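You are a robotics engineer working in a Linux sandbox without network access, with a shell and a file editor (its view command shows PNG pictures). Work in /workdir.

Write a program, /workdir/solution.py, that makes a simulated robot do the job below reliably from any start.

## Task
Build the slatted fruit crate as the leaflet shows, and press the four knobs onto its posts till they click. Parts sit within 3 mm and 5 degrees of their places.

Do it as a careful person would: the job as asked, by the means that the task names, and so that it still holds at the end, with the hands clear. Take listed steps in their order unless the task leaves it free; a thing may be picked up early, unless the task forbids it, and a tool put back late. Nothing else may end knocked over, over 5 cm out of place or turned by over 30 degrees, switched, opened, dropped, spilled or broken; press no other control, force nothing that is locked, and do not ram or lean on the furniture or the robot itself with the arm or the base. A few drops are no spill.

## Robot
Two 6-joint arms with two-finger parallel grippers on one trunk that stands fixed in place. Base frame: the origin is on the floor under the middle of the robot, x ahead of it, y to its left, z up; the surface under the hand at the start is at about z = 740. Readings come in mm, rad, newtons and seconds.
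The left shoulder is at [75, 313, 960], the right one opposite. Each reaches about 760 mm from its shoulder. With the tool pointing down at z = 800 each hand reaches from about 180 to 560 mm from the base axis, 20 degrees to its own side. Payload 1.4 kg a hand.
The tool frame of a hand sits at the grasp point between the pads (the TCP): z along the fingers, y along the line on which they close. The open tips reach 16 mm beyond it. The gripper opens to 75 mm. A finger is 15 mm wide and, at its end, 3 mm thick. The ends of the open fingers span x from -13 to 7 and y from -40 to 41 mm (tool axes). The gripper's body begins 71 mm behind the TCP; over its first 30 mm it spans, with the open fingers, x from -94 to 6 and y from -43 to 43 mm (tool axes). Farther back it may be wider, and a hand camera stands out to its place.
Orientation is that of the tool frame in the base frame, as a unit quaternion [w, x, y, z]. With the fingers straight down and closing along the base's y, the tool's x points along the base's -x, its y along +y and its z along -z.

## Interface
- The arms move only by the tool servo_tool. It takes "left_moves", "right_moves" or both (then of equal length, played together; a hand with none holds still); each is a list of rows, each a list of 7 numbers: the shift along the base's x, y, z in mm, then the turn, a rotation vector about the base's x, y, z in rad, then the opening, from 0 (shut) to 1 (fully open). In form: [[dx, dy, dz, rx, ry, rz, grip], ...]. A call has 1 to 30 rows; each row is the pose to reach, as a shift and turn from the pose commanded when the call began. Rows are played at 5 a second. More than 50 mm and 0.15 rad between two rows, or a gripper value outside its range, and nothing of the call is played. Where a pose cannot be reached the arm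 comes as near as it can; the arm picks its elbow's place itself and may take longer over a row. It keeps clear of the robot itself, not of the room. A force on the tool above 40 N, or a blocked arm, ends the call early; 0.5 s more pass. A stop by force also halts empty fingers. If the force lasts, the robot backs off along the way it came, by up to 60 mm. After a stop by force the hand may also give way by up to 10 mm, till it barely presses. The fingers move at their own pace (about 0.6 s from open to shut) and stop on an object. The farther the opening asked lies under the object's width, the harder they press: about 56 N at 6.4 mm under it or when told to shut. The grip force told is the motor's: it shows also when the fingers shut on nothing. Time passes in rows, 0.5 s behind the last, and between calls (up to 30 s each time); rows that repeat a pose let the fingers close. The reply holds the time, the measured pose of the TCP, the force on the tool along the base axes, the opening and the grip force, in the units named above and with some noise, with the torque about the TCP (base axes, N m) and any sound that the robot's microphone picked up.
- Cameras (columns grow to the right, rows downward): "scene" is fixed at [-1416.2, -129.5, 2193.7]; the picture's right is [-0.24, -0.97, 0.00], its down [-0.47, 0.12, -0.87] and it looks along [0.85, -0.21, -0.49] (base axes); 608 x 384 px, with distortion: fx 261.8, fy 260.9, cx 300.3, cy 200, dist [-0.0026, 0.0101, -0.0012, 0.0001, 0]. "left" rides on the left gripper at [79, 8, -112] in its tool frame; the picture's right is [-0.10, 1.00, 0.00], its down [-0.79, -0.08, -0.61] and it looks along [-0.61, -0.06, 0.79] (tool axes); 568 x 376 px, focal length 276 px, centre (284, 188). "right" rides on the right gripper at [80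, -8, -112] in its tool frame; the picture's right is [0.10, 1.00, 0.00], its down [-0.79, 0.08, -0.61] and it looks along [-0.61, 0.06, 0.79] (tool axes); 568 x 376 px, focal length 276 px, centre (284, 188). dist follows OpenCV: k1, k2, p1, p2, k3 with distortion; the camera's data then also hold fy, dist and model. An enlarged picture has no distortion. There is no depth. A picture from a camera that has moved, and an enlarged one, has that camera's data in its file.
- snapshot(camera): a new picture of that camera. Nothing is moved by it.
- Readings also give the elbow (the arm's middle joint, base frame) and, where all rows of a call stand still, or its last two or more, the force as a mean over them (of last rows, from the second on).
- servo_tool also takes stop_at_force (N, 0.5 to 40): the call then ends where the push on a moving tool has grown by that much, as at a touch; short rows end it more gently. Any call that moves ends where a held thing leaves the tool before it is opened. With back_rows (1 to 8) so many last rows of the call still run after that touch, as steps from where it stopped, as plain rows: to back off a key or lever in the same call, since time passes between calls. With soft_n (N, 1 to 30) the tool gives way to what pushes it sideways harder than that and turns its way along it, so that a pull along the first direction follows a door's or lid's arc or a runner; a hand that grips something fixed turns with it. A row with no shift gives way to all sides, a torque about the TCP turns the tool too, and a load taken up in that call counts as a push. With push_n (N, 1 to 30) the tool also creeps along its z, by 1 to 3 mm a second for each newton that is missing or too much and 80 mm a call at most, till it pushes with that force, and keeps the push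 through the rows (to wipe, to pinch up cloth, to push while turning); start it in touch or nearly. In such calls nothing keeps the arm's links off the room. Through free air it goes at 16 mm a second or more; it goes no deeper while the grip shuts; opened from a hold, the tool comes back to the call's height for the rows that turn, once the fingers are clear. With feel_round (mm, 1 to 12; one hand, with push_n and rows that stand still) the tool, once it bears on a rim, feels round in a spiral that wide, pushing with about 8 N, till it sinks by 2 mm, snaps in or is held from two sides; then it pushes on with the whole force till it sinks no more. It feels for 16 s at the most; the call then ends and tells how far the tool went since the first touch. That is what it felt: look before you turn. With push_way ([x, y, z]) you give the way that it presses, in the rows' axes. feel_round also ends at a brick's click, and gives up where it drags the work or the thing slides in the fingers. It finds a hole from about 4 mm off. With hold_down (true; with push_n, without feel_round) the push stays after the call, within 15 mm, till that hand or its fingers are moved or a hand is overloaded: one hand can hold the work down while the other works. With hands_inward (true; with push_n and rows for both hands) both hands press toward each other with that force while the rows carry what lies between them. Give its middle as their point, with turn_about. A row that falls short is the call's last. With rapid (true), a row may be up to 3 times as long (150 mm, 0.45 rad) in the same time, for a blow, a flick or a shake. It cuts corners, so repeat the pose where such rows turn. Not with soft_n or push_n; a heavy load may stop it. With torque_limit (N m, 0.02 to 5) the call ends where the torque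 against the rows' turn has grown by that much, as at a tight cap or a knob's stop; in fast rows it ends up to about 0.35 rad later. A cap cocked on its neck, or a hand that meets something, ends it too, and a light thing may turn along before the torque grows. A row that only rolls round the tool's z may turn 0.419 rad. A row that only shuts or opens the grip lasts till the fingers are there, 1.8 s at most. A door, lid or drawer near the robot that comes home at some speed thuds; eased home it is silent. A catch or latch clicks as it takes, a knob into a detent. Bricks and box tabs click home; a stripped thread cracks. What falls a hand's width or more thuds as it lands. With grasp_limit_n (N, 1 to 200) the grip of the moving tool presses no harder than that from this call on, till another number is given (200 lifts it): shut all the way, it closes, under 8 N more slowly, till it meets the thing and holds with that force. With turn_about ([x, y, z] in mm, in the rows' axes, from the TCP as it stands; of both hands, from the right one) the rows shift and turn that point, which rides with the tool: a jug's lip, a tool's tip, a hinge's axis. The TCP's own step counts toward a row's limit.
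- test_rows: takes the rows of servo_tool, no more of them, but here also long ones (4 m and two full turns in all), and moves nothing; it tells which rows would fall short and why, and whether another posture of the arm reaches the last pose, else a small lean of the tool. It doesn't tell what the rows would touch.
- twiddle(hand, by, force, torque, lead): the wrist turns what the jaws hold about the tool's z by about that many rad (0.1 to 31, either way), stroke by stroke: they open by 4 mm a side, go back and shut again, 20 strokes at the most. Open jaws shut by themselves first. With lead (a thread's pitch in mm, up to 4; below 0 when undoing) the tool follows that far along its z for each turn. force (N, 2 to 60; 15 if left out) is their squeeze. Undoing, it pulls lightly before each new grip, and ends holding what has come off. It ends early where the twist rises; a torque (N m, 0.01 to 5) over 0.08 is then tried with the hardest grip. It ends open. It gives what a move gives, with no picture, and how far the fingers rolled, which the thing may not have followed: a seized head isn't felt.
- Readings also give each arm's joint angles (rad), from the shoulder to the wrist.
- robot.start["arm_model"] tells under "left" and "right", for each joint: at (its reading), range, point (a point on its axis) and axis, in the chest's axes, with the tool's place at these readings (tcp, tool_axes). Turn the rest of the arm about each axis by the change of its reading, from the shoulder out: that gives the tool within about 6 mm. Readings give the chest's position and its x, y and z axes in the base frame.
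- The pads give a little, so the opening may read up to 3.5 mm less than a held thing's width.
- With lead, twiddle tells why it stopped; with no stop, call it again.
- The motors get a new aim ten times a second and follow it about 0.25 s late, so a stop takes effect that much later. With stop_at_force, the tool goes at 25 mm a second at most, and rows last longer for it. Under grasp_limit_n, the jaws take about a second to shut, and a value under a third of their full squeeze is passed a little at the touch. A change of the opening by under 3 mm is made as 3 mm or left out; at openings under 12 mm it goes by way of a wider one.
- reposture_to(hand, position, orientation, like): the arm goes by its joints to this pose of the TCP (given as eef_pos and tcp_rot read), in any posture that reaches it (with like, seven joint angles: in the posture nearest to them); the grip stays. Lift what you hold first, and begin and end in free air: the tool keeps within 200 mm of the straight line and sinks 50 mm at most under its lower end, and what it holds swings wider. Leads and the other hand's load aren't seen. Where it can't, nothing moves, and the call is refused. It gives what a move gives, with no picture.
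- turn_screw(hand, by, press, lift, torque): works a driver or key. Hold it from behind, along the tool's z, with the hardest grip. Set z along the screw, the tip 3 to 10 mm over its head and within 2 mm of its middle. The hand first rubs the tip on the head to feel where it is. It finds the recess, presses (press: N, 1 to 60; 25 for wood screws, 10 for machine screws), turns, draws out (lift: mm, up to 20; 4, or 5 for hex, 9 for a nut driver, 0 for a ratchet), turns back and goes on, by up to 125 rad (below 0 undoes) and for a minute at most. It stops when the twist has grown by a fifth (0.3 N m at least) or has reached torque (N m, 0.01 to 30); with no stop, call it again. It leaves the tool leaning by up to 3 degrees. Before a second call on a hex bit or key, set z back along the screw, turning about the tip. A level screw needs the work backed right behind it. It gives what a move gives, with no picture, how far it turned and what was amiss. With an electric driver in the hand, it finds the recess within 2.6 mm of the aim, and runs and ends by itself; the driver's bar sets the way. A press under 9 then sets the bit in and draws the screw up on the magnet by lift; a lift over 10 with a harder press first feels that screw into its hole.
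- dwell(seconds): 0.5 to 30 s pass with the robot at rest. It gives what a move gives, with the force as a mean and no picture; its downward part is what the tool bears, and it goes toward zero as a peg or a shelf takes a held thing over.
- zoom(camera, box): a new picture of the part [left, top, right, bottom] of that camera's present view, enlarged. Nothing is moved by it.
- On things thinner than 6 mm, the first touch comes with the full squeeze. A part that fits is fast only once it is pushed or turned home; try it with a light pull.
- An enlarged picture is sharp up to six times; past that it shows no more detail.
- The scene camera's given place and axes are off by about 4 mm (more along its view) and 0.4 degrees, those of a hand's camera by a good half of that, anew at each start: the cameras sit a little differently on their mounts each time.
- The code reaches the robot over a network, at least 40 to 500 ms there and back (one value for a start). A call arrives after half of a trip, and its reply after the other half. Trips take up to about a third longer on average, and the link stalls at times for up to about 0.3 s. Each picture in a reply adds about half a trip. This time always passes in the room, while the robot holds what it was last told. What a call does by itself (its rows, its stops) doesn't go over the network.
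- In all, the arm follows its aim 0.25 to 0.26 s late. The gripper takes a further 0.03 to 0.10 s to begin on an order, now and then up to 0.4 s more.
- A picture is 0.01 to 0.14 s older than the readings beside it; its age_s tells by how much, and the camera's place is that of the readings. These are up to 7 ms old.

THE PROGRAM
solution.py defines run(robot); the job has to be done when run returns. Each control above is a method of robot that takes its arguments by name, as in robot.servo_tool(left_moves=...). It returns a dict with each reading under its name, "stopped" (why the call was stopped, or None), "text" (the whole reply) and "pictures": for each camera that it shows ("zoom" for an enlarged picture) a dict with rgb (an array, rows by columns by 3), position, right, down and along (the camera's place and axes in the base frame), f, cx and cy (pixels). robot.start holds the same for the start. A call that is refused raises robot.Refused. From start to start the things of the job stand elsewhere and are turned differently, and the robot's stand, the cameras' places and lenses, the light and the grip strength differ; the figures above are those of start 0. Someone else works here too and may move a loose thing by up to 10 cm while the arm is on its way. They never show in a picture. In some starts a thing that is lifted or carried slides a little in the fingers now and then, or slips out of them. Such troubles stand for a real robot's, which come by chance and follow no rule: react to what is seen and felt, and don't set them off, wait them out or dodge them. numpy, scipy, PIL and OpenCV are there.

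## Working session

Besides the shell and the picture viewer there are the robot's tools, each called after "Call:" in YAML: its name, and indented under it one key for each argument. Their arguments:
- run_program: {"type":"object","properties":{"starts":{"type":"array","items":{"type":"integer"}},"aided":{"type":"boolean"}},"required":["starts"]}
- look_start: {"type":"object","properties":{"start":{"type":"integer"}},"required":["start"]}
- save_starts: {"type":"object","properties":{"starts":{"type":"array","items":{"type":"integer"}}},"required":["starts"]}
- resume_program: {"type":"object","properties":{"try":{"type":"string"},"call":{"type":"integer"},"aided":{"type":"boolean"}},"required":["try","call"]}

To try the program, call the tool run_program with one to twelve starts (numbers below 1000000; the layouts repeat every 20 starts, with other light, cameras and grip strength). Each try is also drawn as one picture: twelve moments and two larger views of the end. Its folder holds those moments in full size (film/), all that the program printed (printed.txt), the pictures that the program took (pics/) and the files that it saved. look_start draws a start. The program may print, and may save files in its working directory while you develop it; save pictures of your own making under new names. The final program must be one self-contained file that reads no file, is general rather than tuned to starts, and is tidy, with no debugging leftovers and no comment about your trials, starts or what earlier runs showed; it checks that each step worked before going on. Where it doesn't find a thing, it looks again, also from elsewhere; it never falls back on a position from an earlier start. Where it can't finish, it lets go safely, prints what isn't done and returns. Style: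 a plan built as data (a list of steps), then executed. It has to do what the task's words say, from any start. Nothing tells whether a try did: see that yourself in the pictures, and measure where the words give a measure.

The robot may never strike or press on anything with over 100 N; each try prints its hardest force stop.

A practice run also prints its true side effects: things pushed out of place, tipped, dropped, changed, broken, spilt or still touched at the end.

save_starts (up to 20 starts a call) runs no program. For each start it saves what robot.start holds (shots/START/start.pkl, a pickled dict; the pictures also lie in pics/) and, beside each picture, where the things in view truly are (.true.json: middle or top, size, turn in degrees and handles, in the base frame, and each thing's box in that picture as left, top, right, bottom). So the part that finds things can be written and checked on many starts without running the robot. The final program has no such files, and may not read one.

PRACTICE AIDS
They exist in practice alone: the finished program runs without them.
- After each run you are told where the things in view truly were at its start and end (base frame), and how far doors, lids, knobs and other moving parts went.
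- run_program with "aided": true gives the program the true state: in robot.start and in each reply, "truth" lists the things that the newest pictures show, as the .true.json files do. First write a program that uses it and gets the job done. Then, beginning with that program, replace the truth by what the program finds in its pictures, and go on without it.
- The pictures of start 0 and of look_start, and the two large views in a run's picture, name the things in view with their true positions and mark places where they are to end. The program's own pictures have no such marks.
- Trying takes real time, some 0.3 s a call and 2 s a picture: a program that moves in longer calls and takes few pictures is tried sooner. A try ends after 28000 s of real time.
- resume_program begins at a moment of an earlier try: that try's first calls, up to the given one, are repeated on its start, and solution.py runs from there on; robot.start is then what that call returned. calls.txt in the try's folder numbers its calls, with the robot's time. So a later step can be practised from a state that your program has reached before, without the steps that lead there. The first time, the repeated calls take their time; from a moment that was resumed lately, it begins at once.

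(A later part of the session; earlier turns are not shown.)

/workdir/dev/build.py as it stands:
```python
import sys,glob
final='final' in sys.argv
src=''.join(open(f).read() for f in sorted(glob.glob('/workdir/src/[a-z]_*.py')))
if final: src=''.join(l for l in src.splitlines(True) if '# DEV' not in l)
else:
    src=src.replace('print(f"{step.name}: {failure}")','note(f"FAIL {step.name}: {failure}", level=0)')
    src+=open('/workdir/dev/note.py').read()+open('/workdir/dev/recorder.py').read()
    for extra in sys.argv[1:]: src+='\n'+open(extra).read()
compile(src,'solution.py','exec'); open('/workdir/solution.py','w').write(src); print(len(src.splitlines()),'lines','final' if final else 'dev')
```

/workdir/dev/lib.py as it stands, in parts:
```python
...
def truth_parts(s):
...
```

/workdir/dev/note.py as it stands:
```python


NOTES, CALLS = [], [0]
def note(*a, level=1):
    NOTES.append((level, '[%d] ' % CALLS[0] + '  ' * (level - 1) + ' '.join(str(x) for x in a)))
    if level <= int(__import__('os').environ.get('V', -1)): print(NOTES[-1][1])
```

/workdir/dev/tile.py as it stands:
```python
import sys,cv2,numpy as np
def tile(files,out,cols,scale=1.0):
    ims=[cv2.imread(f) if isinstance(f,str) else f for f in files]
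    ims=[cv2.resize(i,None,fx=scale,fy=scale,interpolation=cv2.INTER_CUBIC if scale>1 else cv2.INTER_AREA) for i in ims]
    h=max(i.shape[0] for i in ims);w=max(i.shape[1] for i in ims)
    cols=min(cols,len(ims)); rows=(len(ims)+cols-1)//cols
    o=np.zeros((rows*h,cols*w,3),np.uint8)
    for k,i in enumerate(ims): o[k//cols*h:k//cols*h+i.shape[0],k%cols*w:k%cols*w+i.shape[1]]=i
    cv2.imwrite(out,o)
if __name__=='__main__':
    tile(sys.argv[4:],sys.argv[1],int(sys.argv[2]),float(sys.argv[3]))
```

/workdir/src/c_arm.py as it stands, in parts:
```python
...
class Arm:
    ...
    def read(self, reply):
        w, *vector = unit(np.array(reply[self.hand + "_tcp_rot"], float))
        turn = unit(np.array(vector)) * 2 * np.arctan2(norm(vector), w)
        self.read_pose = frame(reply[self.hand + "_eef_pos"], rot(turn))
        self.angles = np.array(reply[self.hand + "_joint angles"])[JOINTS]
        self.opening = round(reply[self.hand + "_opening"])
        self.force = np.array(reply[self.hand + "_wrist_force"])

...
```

View /workdir/dev/t2.png

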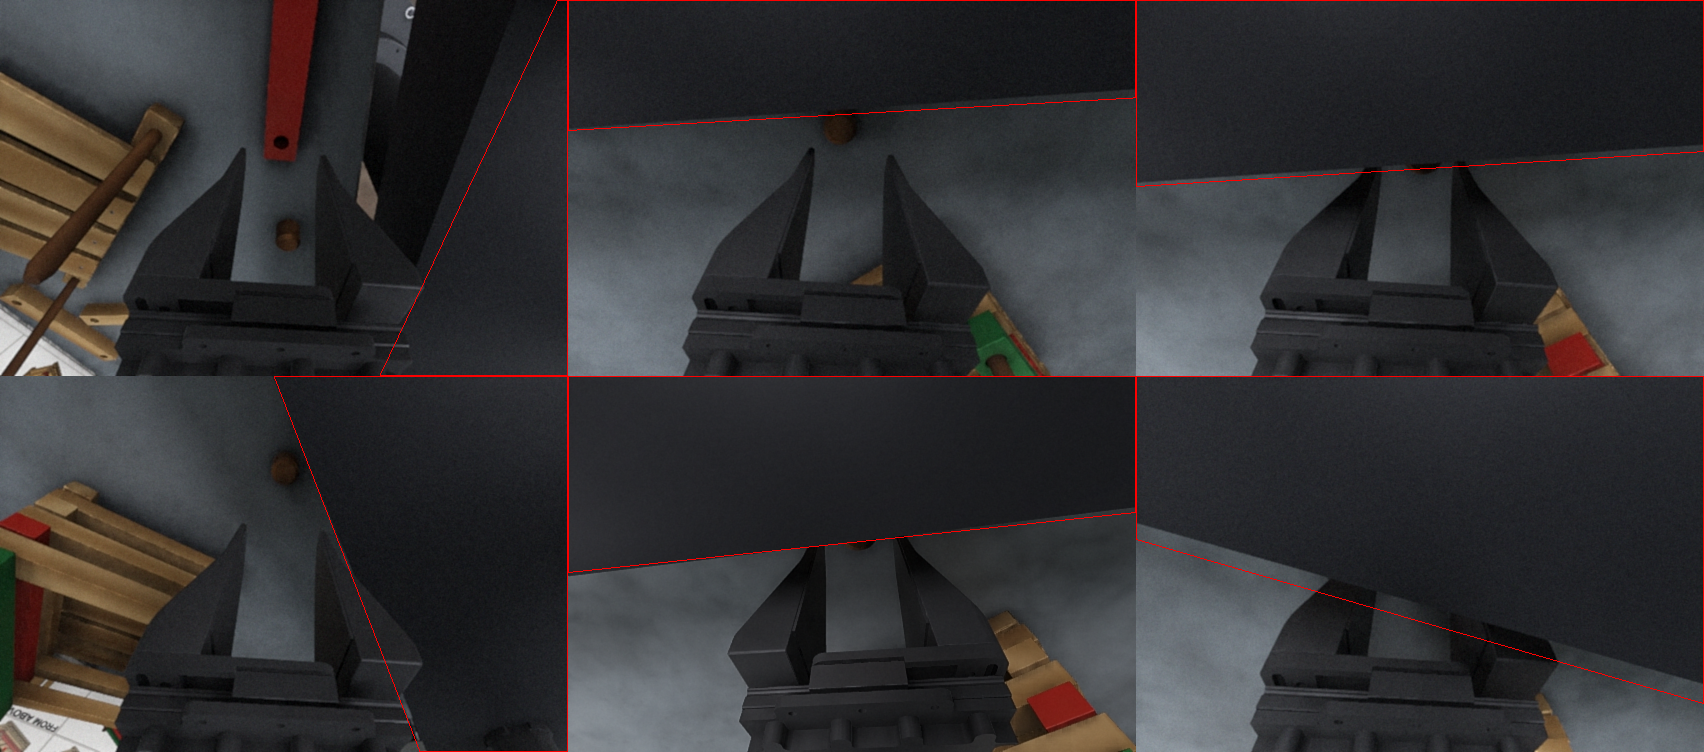

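```bash
cd /workdir; export OMP_NUM_THREADS=1 OPENBLAS_NUM_THREADS=1; N=6 python3 dev/first.py 020_start601 43 v | cut -c1-230 | sed 's/stand.*//' | tail -44;  python3 - <<'EOF'
exec(open('/workdir/dev/lib.py').read())
print([(t[0][0],*t[2][:2,3].round(0).astype(int).tolist()) for t in truth_parts(601)])
EOF
head -60 runs/020_start601/notes.txt | grep -v odds | cut -c1-150
```

```text
28 l57 l94 l99 l99 l99 scores [67.64] 
    [('l', 529, -335), ('l', 544, -558), ('l', 552, -287), ('l', 534, -455), ('l', 550, -223), ('k', 377, 92), ('k', 392, 222), ('k', 367, -3)]
28 k44 scores [-0.46 -0.66] 
    [('l', 529, -335), ('l', 544, -558), ('l', 552, -287), ('l', 534, -455), ('l', 550, -223), ('k', 377, 92), ('k', 392, 222), ('k', 367, -3), ('k', 646, -145)]
28  scores [-0.46 -0.66] 
    [('l', 529, -335), ('l', 544, -558), ('l', 552, -287), ('l', 534, -455), ('l', 550, -223), ('k', 377, 92), ('k', 392, 222), ('k', 367, -3)]
30 l100 l100 l81 l99 l99 scores [113.24 113.25] 
    [('l', 528, -336), ('l', 543, -558), ('l', 551, -287), ('l', 533, -454), ('l', 550, -223), ('k', 377, 92), ('k', 392, 222), ('k', 367, -3)]
30 k57 scores [ 0.02 -0.15] 
    [('l', 528, -336), ('l', 543, -558), ('l', 551, -287), ('l', 533, -454), ('l', 550, -223), ('k', 377, 92), ('k', 392, 222), ('k', 367, -3), ('k', 501, -398)]
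30  scores [ 0.02 -0.15] 
    [('l', 528, -336), ('l', 543, -558), ('l', 551, -287), ('l', 533, -454), ('l', 550, -223), ('k', 377, 92), ('k', 392, 222), ('k', 367, -3)]
33 l40 l57 l81 k100 k100 k100 scores [10.83 11.46 11.43] 
    [('l', 528, -336), ('l', 543, -558), ('l', 551, -288), ('l', 533, -455), ('l', 550, -223), ('k', 376, 91), ('k', 391, 221), ('k', 366, -3)]
33 c17 scores [-30.15 -31.02 -26.92] 
    [('c', 560, -25), ('l', 528, -336), ('l', 543, -558), ('l', 551, -288), ('l', 533, -455), ('l', 549, -223), ('k', 375, 90), ('k', 390, 219), ('k', 366, -4)]
33  scores [-30.15 -31.02 -26.92] 
    [('l', 528, -336), ('l', 543, -558), ('l', 551, -288), ('l', 533, -455), ('l', 550, -223), ('k', 376, 91), ('k', 391, 221), ('k', 366, -3)]
33 s98 s96 scores [32.7] 
    [('l', 528, -336), ('l', 543, -558), ('l', 551, -288), ('l', 533, -455), ('l', 550, -223), ('s', 547, 305), ('s', 576, 248), ('k', 376, 91), ('k', 391, 220), ('k', 367, -3)]
33 k49 scores [-0.32] 
    [('l', 528, -336), ('l', 543, -558), ('l', 551, -288), ('l', 533, -455), ('l', 550, -223), ('s', 547, 305), ('s', 576, 248), ('k', 376, 91), ('k', 391, 220), ('k', 367, -3), ('k', 487, 95)]
33  scores [-0.32] 
    [('l', 528, -336), ('l', 543, -558), ('l', 551, -288), ('l', 533, -455), ('l', 550, -223), ('s', 547, 305), ('s', 576, 248), ('k', 376, 91), ('k', 391, 220), ('k', 367, -3)]
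35 l78 l93 s73 s77 k100 k100 k100 scores [37.27 37.51] 
    [('l', 528, -336), ('l', 543, -559), ('l', 551, -288), ('l', 533, -455), ('l', 550, -224), ('s', 547, 304), ('s', 576, 247), ('k', 376, 90), ('k', 391, 219), ('k', 367, -4)]
35 c95 scores [41.74 41.51] 
    [('c', 569, -29), ('l', 528, -336), ('l', 543, -559), ('l', 551, -288), ('l', 533, -455), ('l', 550, -224), ('s', 547, 302), ('s', 576, 245), ('k', 376, 89), ('k', 391, 217), ('k', 367, -5)]
35 k100 scores [3.49] 
    [('c', 569, -29), ('l', 528, -336), ('l', 543, -559), ('l', 551, -288), ('l', 533, -455), ('l', 550, -224), ('s', 547, 302), ('s', 576, 245), ('k', 376, 89), ('k', 391, 217), ('k', 367, -5), ('k', 390, 411)]
37 s97 s98 k100 k100 scores [45.11 45.19] 
    [('c', 569, -29), ('l', 528, -336), ('l', 543, -559), ('l', 551, -288), ('l', 533, -455), ('l', 550, -224), ('s', 547, 302), ('s', 576, 245), ('k', 376, 89), ('k', 391, 217), ('k', 367, -5), ('k', 389, 411)]
37 s100 scores [15.13 15.13] 
    [('c', 569, -29), ('l', 528, -336), ('l', 543, -559), ('l', 551, -288), ('l', 533, -455), ('l', 550, -224), ('s', 547, 302), ('s', 576, 245), ('s', 456, 481), ('k', 376, 89), ('k', 391, 217), ('k', 367, -5), ('k', 389, 411)]
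39 c84 l82 l100 l99 l88 s99 k100 k97 k100 scores [52.57 52.54] 
    [('c', 568, -29), ('l', 528, -336), ('l', 543, -559), ('l', 551, -288), ('l', 533, -455), ('l', 550, -224), ('s', 546, 302), ('s', 576, 245), ('s', 456, 482), ('k', 376, 89), ('k', 391, 217), ('k', 367, -5), ('k', 389, 411)]
41 c98 s96 s96 s100 k100 scores [68.49 68.5 ] 
    [('c', 568, -29), ('l', 528, -336), ('l', 543, -558), ('l', 551, -288), ('l', 533, -455), ('l', 550, -224), ('s', 547, 301), ('s', 576, 244), ('s', 456, 481), ('k', 376, 88), ('k', 391, 217), ('k', 367, -5), ('k', 389, 410)]
41 s98 s65 scores [41.36 41.12] 
    [('c', 568, -29), ('l', 528, -336), ('l', 543, -558), ('l', 551, -288), ('l', 533, -455), ('l', 550, -224), ('s', 547, 301), ('s', 576, 244), ('s', 456, 481), ('s', 522, 174), ('s', 562, 131), ('k', 376, 88), ('k', 391, 216), 
43 c57 s96 s93 s98 s100 s94 k100 scores [93.13 93.  ] 
    [('c', 568, -29), ('l', 528, -336), ('l', 543, -558), ('l', 551, -288), ('l', 533, -455), ('l', 550, -224), ('s', 546, 301), ('s', 576, 244), ('s', 456, 481), ('s', 522, 174), ('s', 562, 131), ('k', 376, 88), ('k', 391, 216), 
43 s99 scores [20.86 20.86] 
    [('c', 568, -29), ('l', 528, -336), ('l', 543, -558), ('l', 551, -288), ('l', 533, -455), ('l', 550, -224), ('s', 546, 301), ('s', 576, 244), ('s', 456, 481), ('s', 522, 174), ('s', 562, 131), ('s', 643, 413), ('k', 376, 88), 
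[('c', 560, -30), ('s', 555, 130), ('s', 516, 173), ('l', 610, -393), ('l', 542, -226), ('s', 569, 243), ('s', 540, 300), ('l', 543, -290), ('l', 524, -456), ('s', 450, 480), ('s', 637, 412), ('l', 534, -559), ('l', 520, -338), ('k', 369, 87), ('k', 360, -7), ('k', 385, 215)]
[9] mount [ 3.35 -1.52 -1.05] (array([213.7, 164.2, 361.8, 152.7]), array([5.4, 3.8, 2.2, 5.2]), np.float64(3.2))
[18] mount [-0.12 -0.8  -2.05] (array([210.8, 146.9, 361.1, 158.6]), array([ 2.7, -1.8,  0.7, -2.8]), np.float64(1.4))
[20]   found crate [534. -38. 740.] 1.0 
[20] gone {crate: array([1647.  ,    0.21])}
[20]   found long green slat [ 515. -344.  749.] -178.0 
[20]   found long red slat [ 546. -290.  749.] 3.0 
[20]   found knob [373. 210. 752.] 123.0 
[20]   found knob [363.  84. 752.] 32.0 
[20]   found knob [418. 464. 752.] 81.0 
[20]   found knob [364. 409. 752.] 38.0 
[20] gone {knob: array([116.78,   0.33])}
[20]   look r [ 6.6 -6.4 -0.6] l60 l99 k100 k100 k79
[22]   found crate [538. -25. 740.] 91.0 
[22]   found knob [351.  -9. 752.] 83.0 
[22]   look r [ 8.1  3.3 -3. ] l100 l100 c90 k100
[24]   found long green slat [ 557. -551.  749.] 155.0 
[24]   found long plain slat [ 545. -217.  749.] 9.0 
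[24]   look r [ 2.6  4.8 -1.4] l100 l100 l94 l94
[26]   found long red slat [ 532. -446.  749.] -1.0 
[26]   look r [-0.  -1.7  0.1] c89 l82 l98 k100 l100
[28]   look r [-1.   2.1  2.9] c95 l57 l94 l99 l99 l100
[30]   found long plain slat [ 619. -386.  749.] -177.0 
[30]   look r [3.4 1.5 2.4] c80 l100 l100 l82 l99 l100 l95
[33]   found short plain slat [559. 250. 749.] 177.0 
[33]   found short plain slat [531. 307. 749.] 5.0 
[33]   found short plain slat [509. 181. 749.] 3.0 
[33]   look l [-2.1  2.4 -2.3] c90 l40 l38 l76 k100 k100 s94 s98 s99
[35]   found short plain slat [437. 485. 749.] 6.0 
[35]   look l [-3.1  5.2 -2.9] c95 l78 l97 s74 s73 s94 k100 k100 k94 k100 s100
[37]   look l [-0.9  0.9 -0.4] s98 s97 s76 s99 k100 k100
[39]   look l [ 0.2  0.7 -1.6] c89 l76 l100 l100 l94 l86 s63 s99 k93 k100 k100
[41]   found short plain slat [555. 139. 749.] 3.0 
[41]   found short plain slat [628. 421. 749.] 171.0 
[41]   look l [-0.3  0.3  0.3] c98 s96 s96 s98 s100 k100 s65 s98
[43]   look l [ 0.2 -3.3 -0.1] c60 s93 s96 s100 s99 s94 s98 k100
[43] crate place [448.   -20.     1.23] cost 1.78 [short plain slat, knob, knob]
[43] take left short plain slat [553. 138. 749.] hold [-33.   0.  12.] 0.2
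[45]   look l [1.7 1.6 0.4] c92 s100 s100 s98 s100 s100
[47]   look l [ 0.7  1.6 -0.6] c93 s100 s91 s100 s94 s89
[49]   look l [-0.1  0.3 -0.1] c92 s91 s99 s100 s99 s94
[51]   look l [-0.   1.1 -0.1] c94 s99 s91 s100 s99 s100
[51]   at short plain slat [ 0.9  0.1 -1. ] [ 0.1 -0.2  0.1]
[54]   look l [-0.2  0.1 -1. ] c95 s92 s100 s100 s93 s98
[54] set down short plain slat [500. 370. 749.] 0.0
[58]   look l [-0.7 -0.4  1.1] c90 s93 s100 s91 s100 s92 s100
[62]   look l [-0.1  0.1  0.4] c92 s100 s99 s91 s100 s100 s95
[62] crate place [436.    0.    1.4] cost 1.87 [knob, knob]
[62] take left knob [369.  92. 752.] hold [1. 0. 8.] -0.05
[66]   look l [ 0.  -0.6 -2. ] c91 l59 l73 l82 l86 s100 s93 k100 k100
[68]   look l [ 0.1  0.3 -1.2] c88 l49 l69 l94 s99 k100 k100
[70]   look l [ 0.1  0.6 -1.7] s100 k100
[70]   at knob [ 0.1 -1.5  0.1] [-0.1 -0.1 -0.1]
[73]   look l [ 0.5  0.2 -1.6] c92 l58 l67 l92 s97 k100
[73] set down knob [360. 290. 752.] -25.0
```

```bash
cd /workdir; export OMP_NUM_THREADS=1 OPENBLAS_NUM_THREADS=1; N=100 python3 dev/first.py 020_start601 26 v | cut -c1-230 | head -44
```

```text
20 c21 scores [-20.43 -21.13 -20.56] stand [-0.   -0.   -1.22] zero [-0.    0.42  0.28 -1.8   1.61  0.43] mount [-0.09 -0.77 -2.03 -0.04 -0.06  0.14] chi 2
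    [('c', 551, -41)]
20 l60 scores [-8.13 14.73 -7.79] stand [-0.   -0.    0.38] zero [-0.   -0.32 -0.28 -1.06 -0.19  0.04] mount [-0.1  -0.8  -2.04 -0.05 -0.06  0.13] chi 1
    [('l', 526, -339)]
20 l99 scores [27.69 27.76] stand [ 0.   -0.   -0.37] zero [-0.   -0.05 -0.1  -2.06  0.08  0.04] mount [-0.09 -0.8  -2.03 -0.05 -0.07  0.14] chi 1
    [('l', 529, -338), ('l', 551, -290)]
20 k100 k100 k36 k33 scores [4.37] stand [-0.   -0.    0.13] zero [-0.   -0.27 -0.26 -1.74 -0.43  0.39] mount [-0.09 -0.8  -2.03 -0.05 -0.07  0.14] chi 1
    [('l', 527, -337), ('l', 550, -289), ('k', 371, 89), ('k', 384, 218), ('k', 429, 480), ('k', 430, -241)]
20 k100 k100 scores [6.32] stand [-0.  -0.   0.1] zero [ 0.   -0.26 -0.25 -1.76 -0.42 -0.01] mount [-0.09 -0.8  -2.03 -0.05 -0.06  0.13] chi 1
    [('l', 528, -337), ('l', 550, -288), ('k', 370, 89), ('k', 383, 218)]
22 l100 l99 scores [30.   29.97] stand [-0.  -0.   0.2] zero [ 0.   -0.12 -0.38 -2.35 -0.25  1.43] mount [-0.1  -0.78 -2.04 -0.04 -0.06  0.14] chi 2
    [('l', 526, -338), ('l', 549, -290), ('k', 374, 89), ('k', 389, 218)]
22 c18 scores [-26.08 -26.65] stand [-0.    0.    0.35] zero [ 0.   -0.24 -0.38 -2.05 -0.1   1.78] mount [-0.07 -0.76 -2.02 -0.03 -0.08  0.15] chi 2
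    [('c', 561, -8), ('l', 525, -340), ('l', 548, -292), ('k', 374, 88), ('k', 390, 217)]
22  scores [-26.08 -26.65] stand [-0.  -0.   0.2] zero [ 0.   -0.12 -0.38 -2.35 -0.25  1.43] mount [-0.1  -0.78 -2.04 -0.04 -0.06  0.14] chi 2
    [('l', 526, -338), ('l', 549, -290), ('k', 374, 89), ('k', 389, 218)]
22 k100 k41 scores [3.96] stand [-0.   -0.    0.67] zero [ 0.    0.07 -0.6  -2.27 -0.45  1.48] mount [-0.15 -0.77 -2.07 -0.04 -0.02  0.14] chi 2
    [('l', 526, -337), ('l', 549, -289), ('k', 375, 91), ('k', 390, 220), ('k', 364, -6), ('k', 635, 119)]
22 k100 scores [4.55] stand [-0.   -0.    0.66] zero [ 0.    0.06 -0.59 -2.26 -0.45  1.51] mount [-0.15 -0.77 -2.07 -0.04 -0.02  0.14] chi 2
    [('l', 526, -338), ('l', 549, -289), ('k', 375, 91), ('k', 390, 220), ('k', 364, -6)]
24 l100 l99 scores [48.48 48.34] stand [-0.   -0.    0.71] zero [ 0.    0.07 -0.67 -2.51 -0.7   1.09] mount [-0.16 -0.78 -2.07 -0.04 -0.01  0.14] chi 3
    [('l', 527, -336), ('l', 550, -288), ('k', 373, 91), ('k', 388, 221), ('k', 363, -6)]
24 l97 scores [13.79] stand [-0.   -0.    1.02] zero [ 0.    0.54 -0.87 -2.75 -0.99  1.11] mount [-0.22 -0.76 -2.11 -0.03  0.04  0.15] chi 3
    [('l', 528, -335), ('l', 545, -558), ('l', 551, -287), ('k', 375, 92), ('k', 389, 222), ('k', 365, -4)]
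24 l94 scores [23.93 23.93] stand [-0.   -0.    1.36] zero [ 0.    0.58 -1.01 -2.58 -0.98  1.16] mount [-0.26 -0.75 -2.14 -0.02  0.07  0.15] chi 4
    [('l', 528, -335), ('l', 545, -558), ('l', 551, -287), ('l', 549, -223), ('k', 375, 93), ('k', 390, 223), ('k', 365, -3)]
26 l88 l98 k100 scores [17.38 17.4 ] stand [-0.   -0.    1.46] zero [ 0.    0.77 -1.1  -2.74 -0.78  1.3 ] mount [-0.27 -0.77 -2.14 -0.03  0.08  0.15] chi 4
    [('l', 529, -335), ('l', 544, -558), ('l', 551, -287), ('l', 550, -223), ('k', 375, 92), ('k', 390, 221), ('k', 366, -3)]
26 l100 scores [16.17 16.17] stand [-0.   -0.    1.56] zero [ 0.    0.79 -1.13 -2.73 -0.79  1.34] mount [-0.28 -0.76 -2.15 -0.03  0.09  0.15] chi 4
    [('l', 529, -335), ('l', 544, -558), ('l', 551, -287), ('l', 534, -454), ('l', 550, -223), ('k', 376, 92), ('k', 390, 221), ('k', 366, -3)]
26 k24 scores [-0.89] stand [-0.   -0.    1.56] zero [ 0.    0.78 -1.12 -2.73 -0.79  1.34] mount [-0.28 -0.76 -2.15 -0.03  0.09  0.15] chi 4
    [('l', 529, -335), ('l', 544, -558), ('l', 551, -287), ('l', 534, -454), ('l', 550, -223), ('k', 376, 92), ('k', 390, 221), ('k', 366, -3), ('k', 603, 414)]
26  scores [-0.89] stand [-0.   -0.    1.56] zero [ 0.    0.79 -1.13 -2.73 -0.79  1.34] mount [-0.28 -0.76 -2.15 -0.03  0.09  0.15] chi 4
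    [('l', 529, -335), ('l', 544, -558), ('l', 551, -287), ('l', 534, -454), ('l', 550, -223), ('k', 376, 92), ('k', 390, 221), ('k', 366, -3)]
```

View /workdir/dev/t.png

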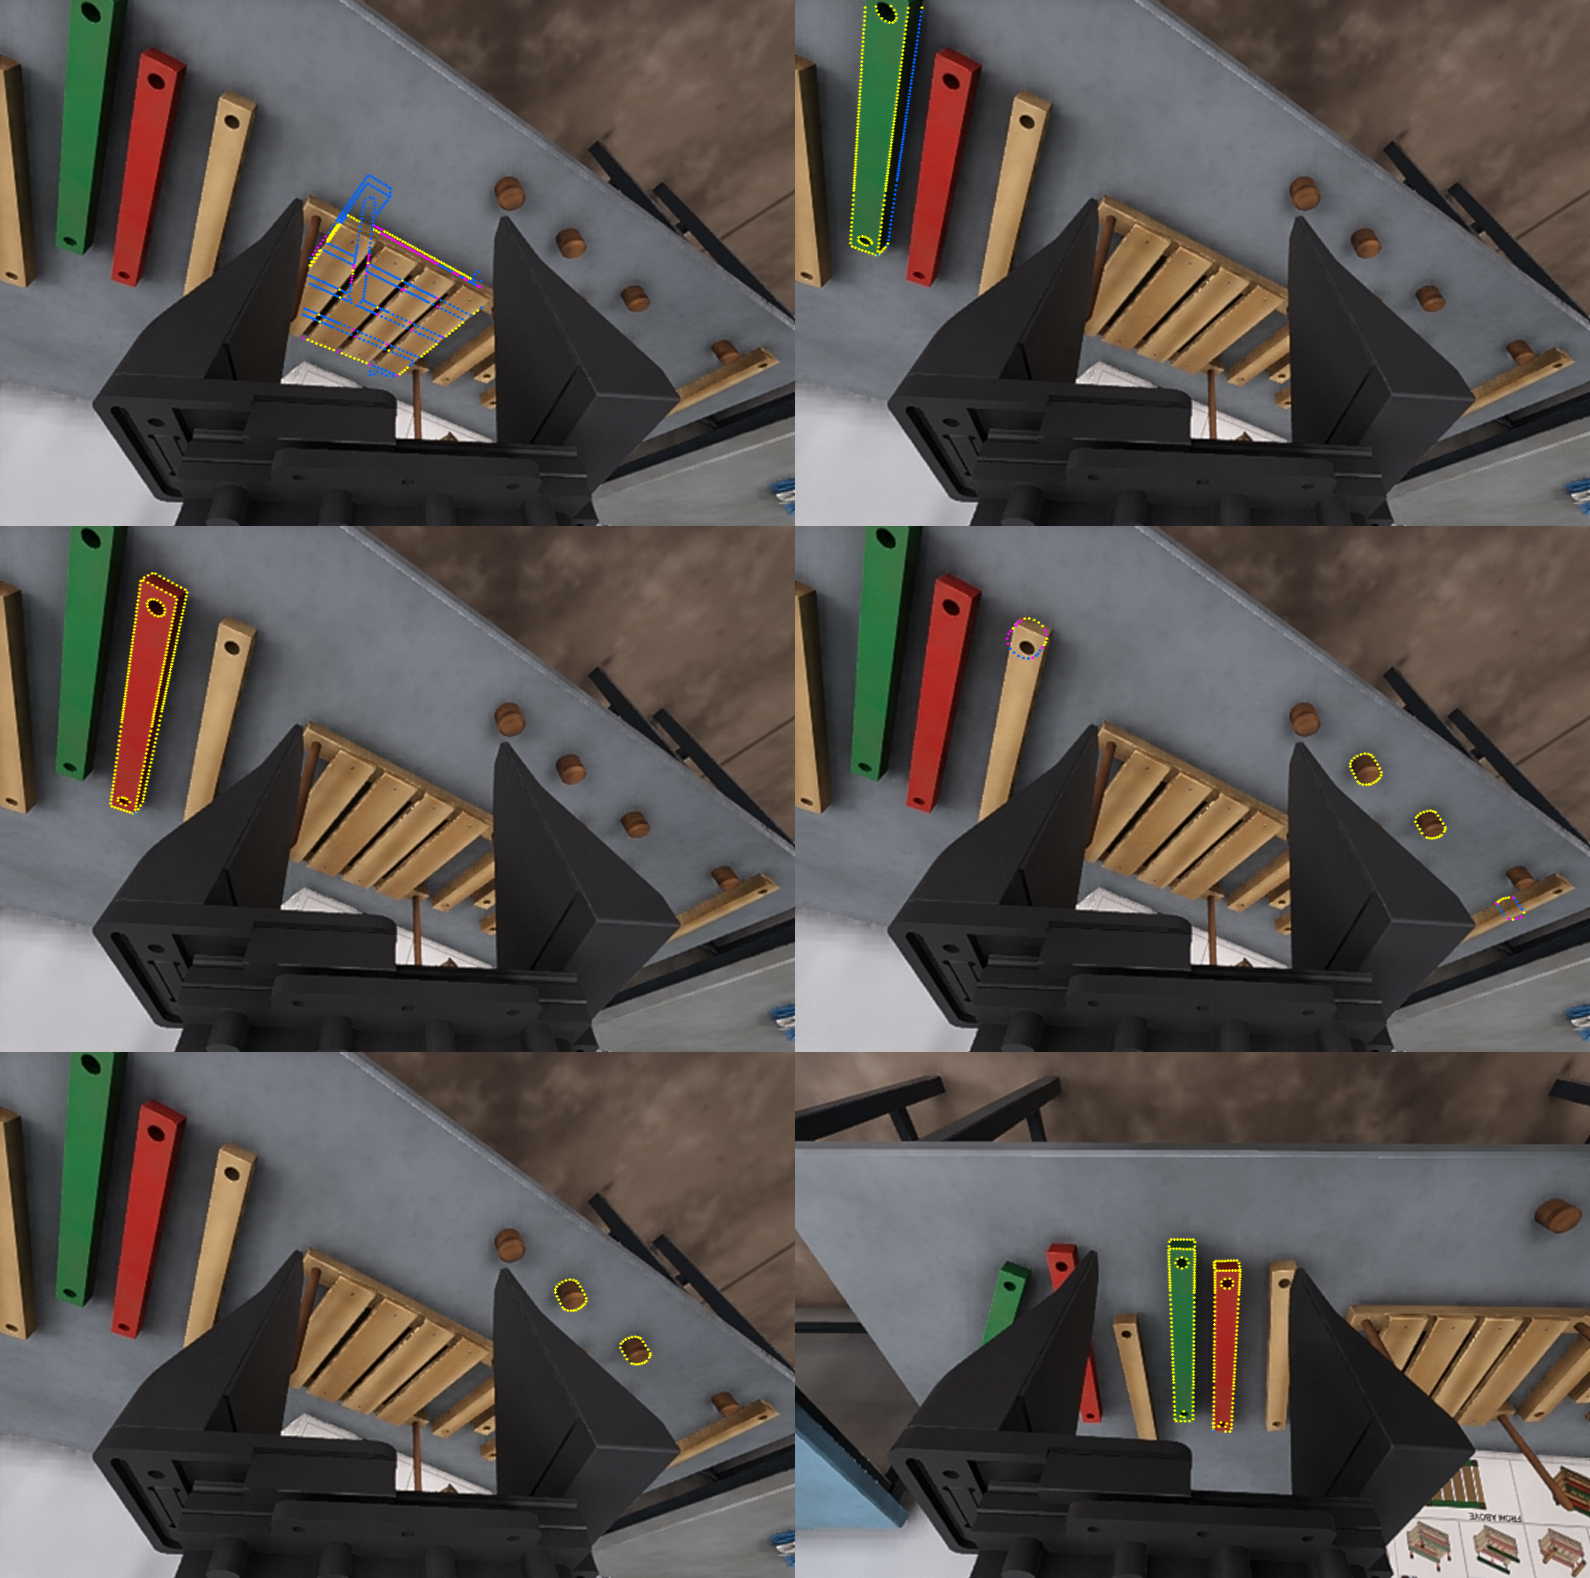

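```bash
cd /workdir; export OMP_NUM_THREADS=1 OPENBLAS_NUM_THREADS=1; python3 dev/dry.py 3 14 2>&1 | grep -v "^\[" | cut -c1-200; python3 dev/build.py; rm -rf /tmp/src021; cp -r src /tmp/src021
```

```text
3 OK moves 2 pulls 1 crate [ 436. -180.] -10.0 looks 144 calls 220 rows 1372 14s
14 OK moves 6 pulls 1 crate [472.  20.] 57.0 looks 168 calls 273 rows 1720 31s
2404 lines dev
```

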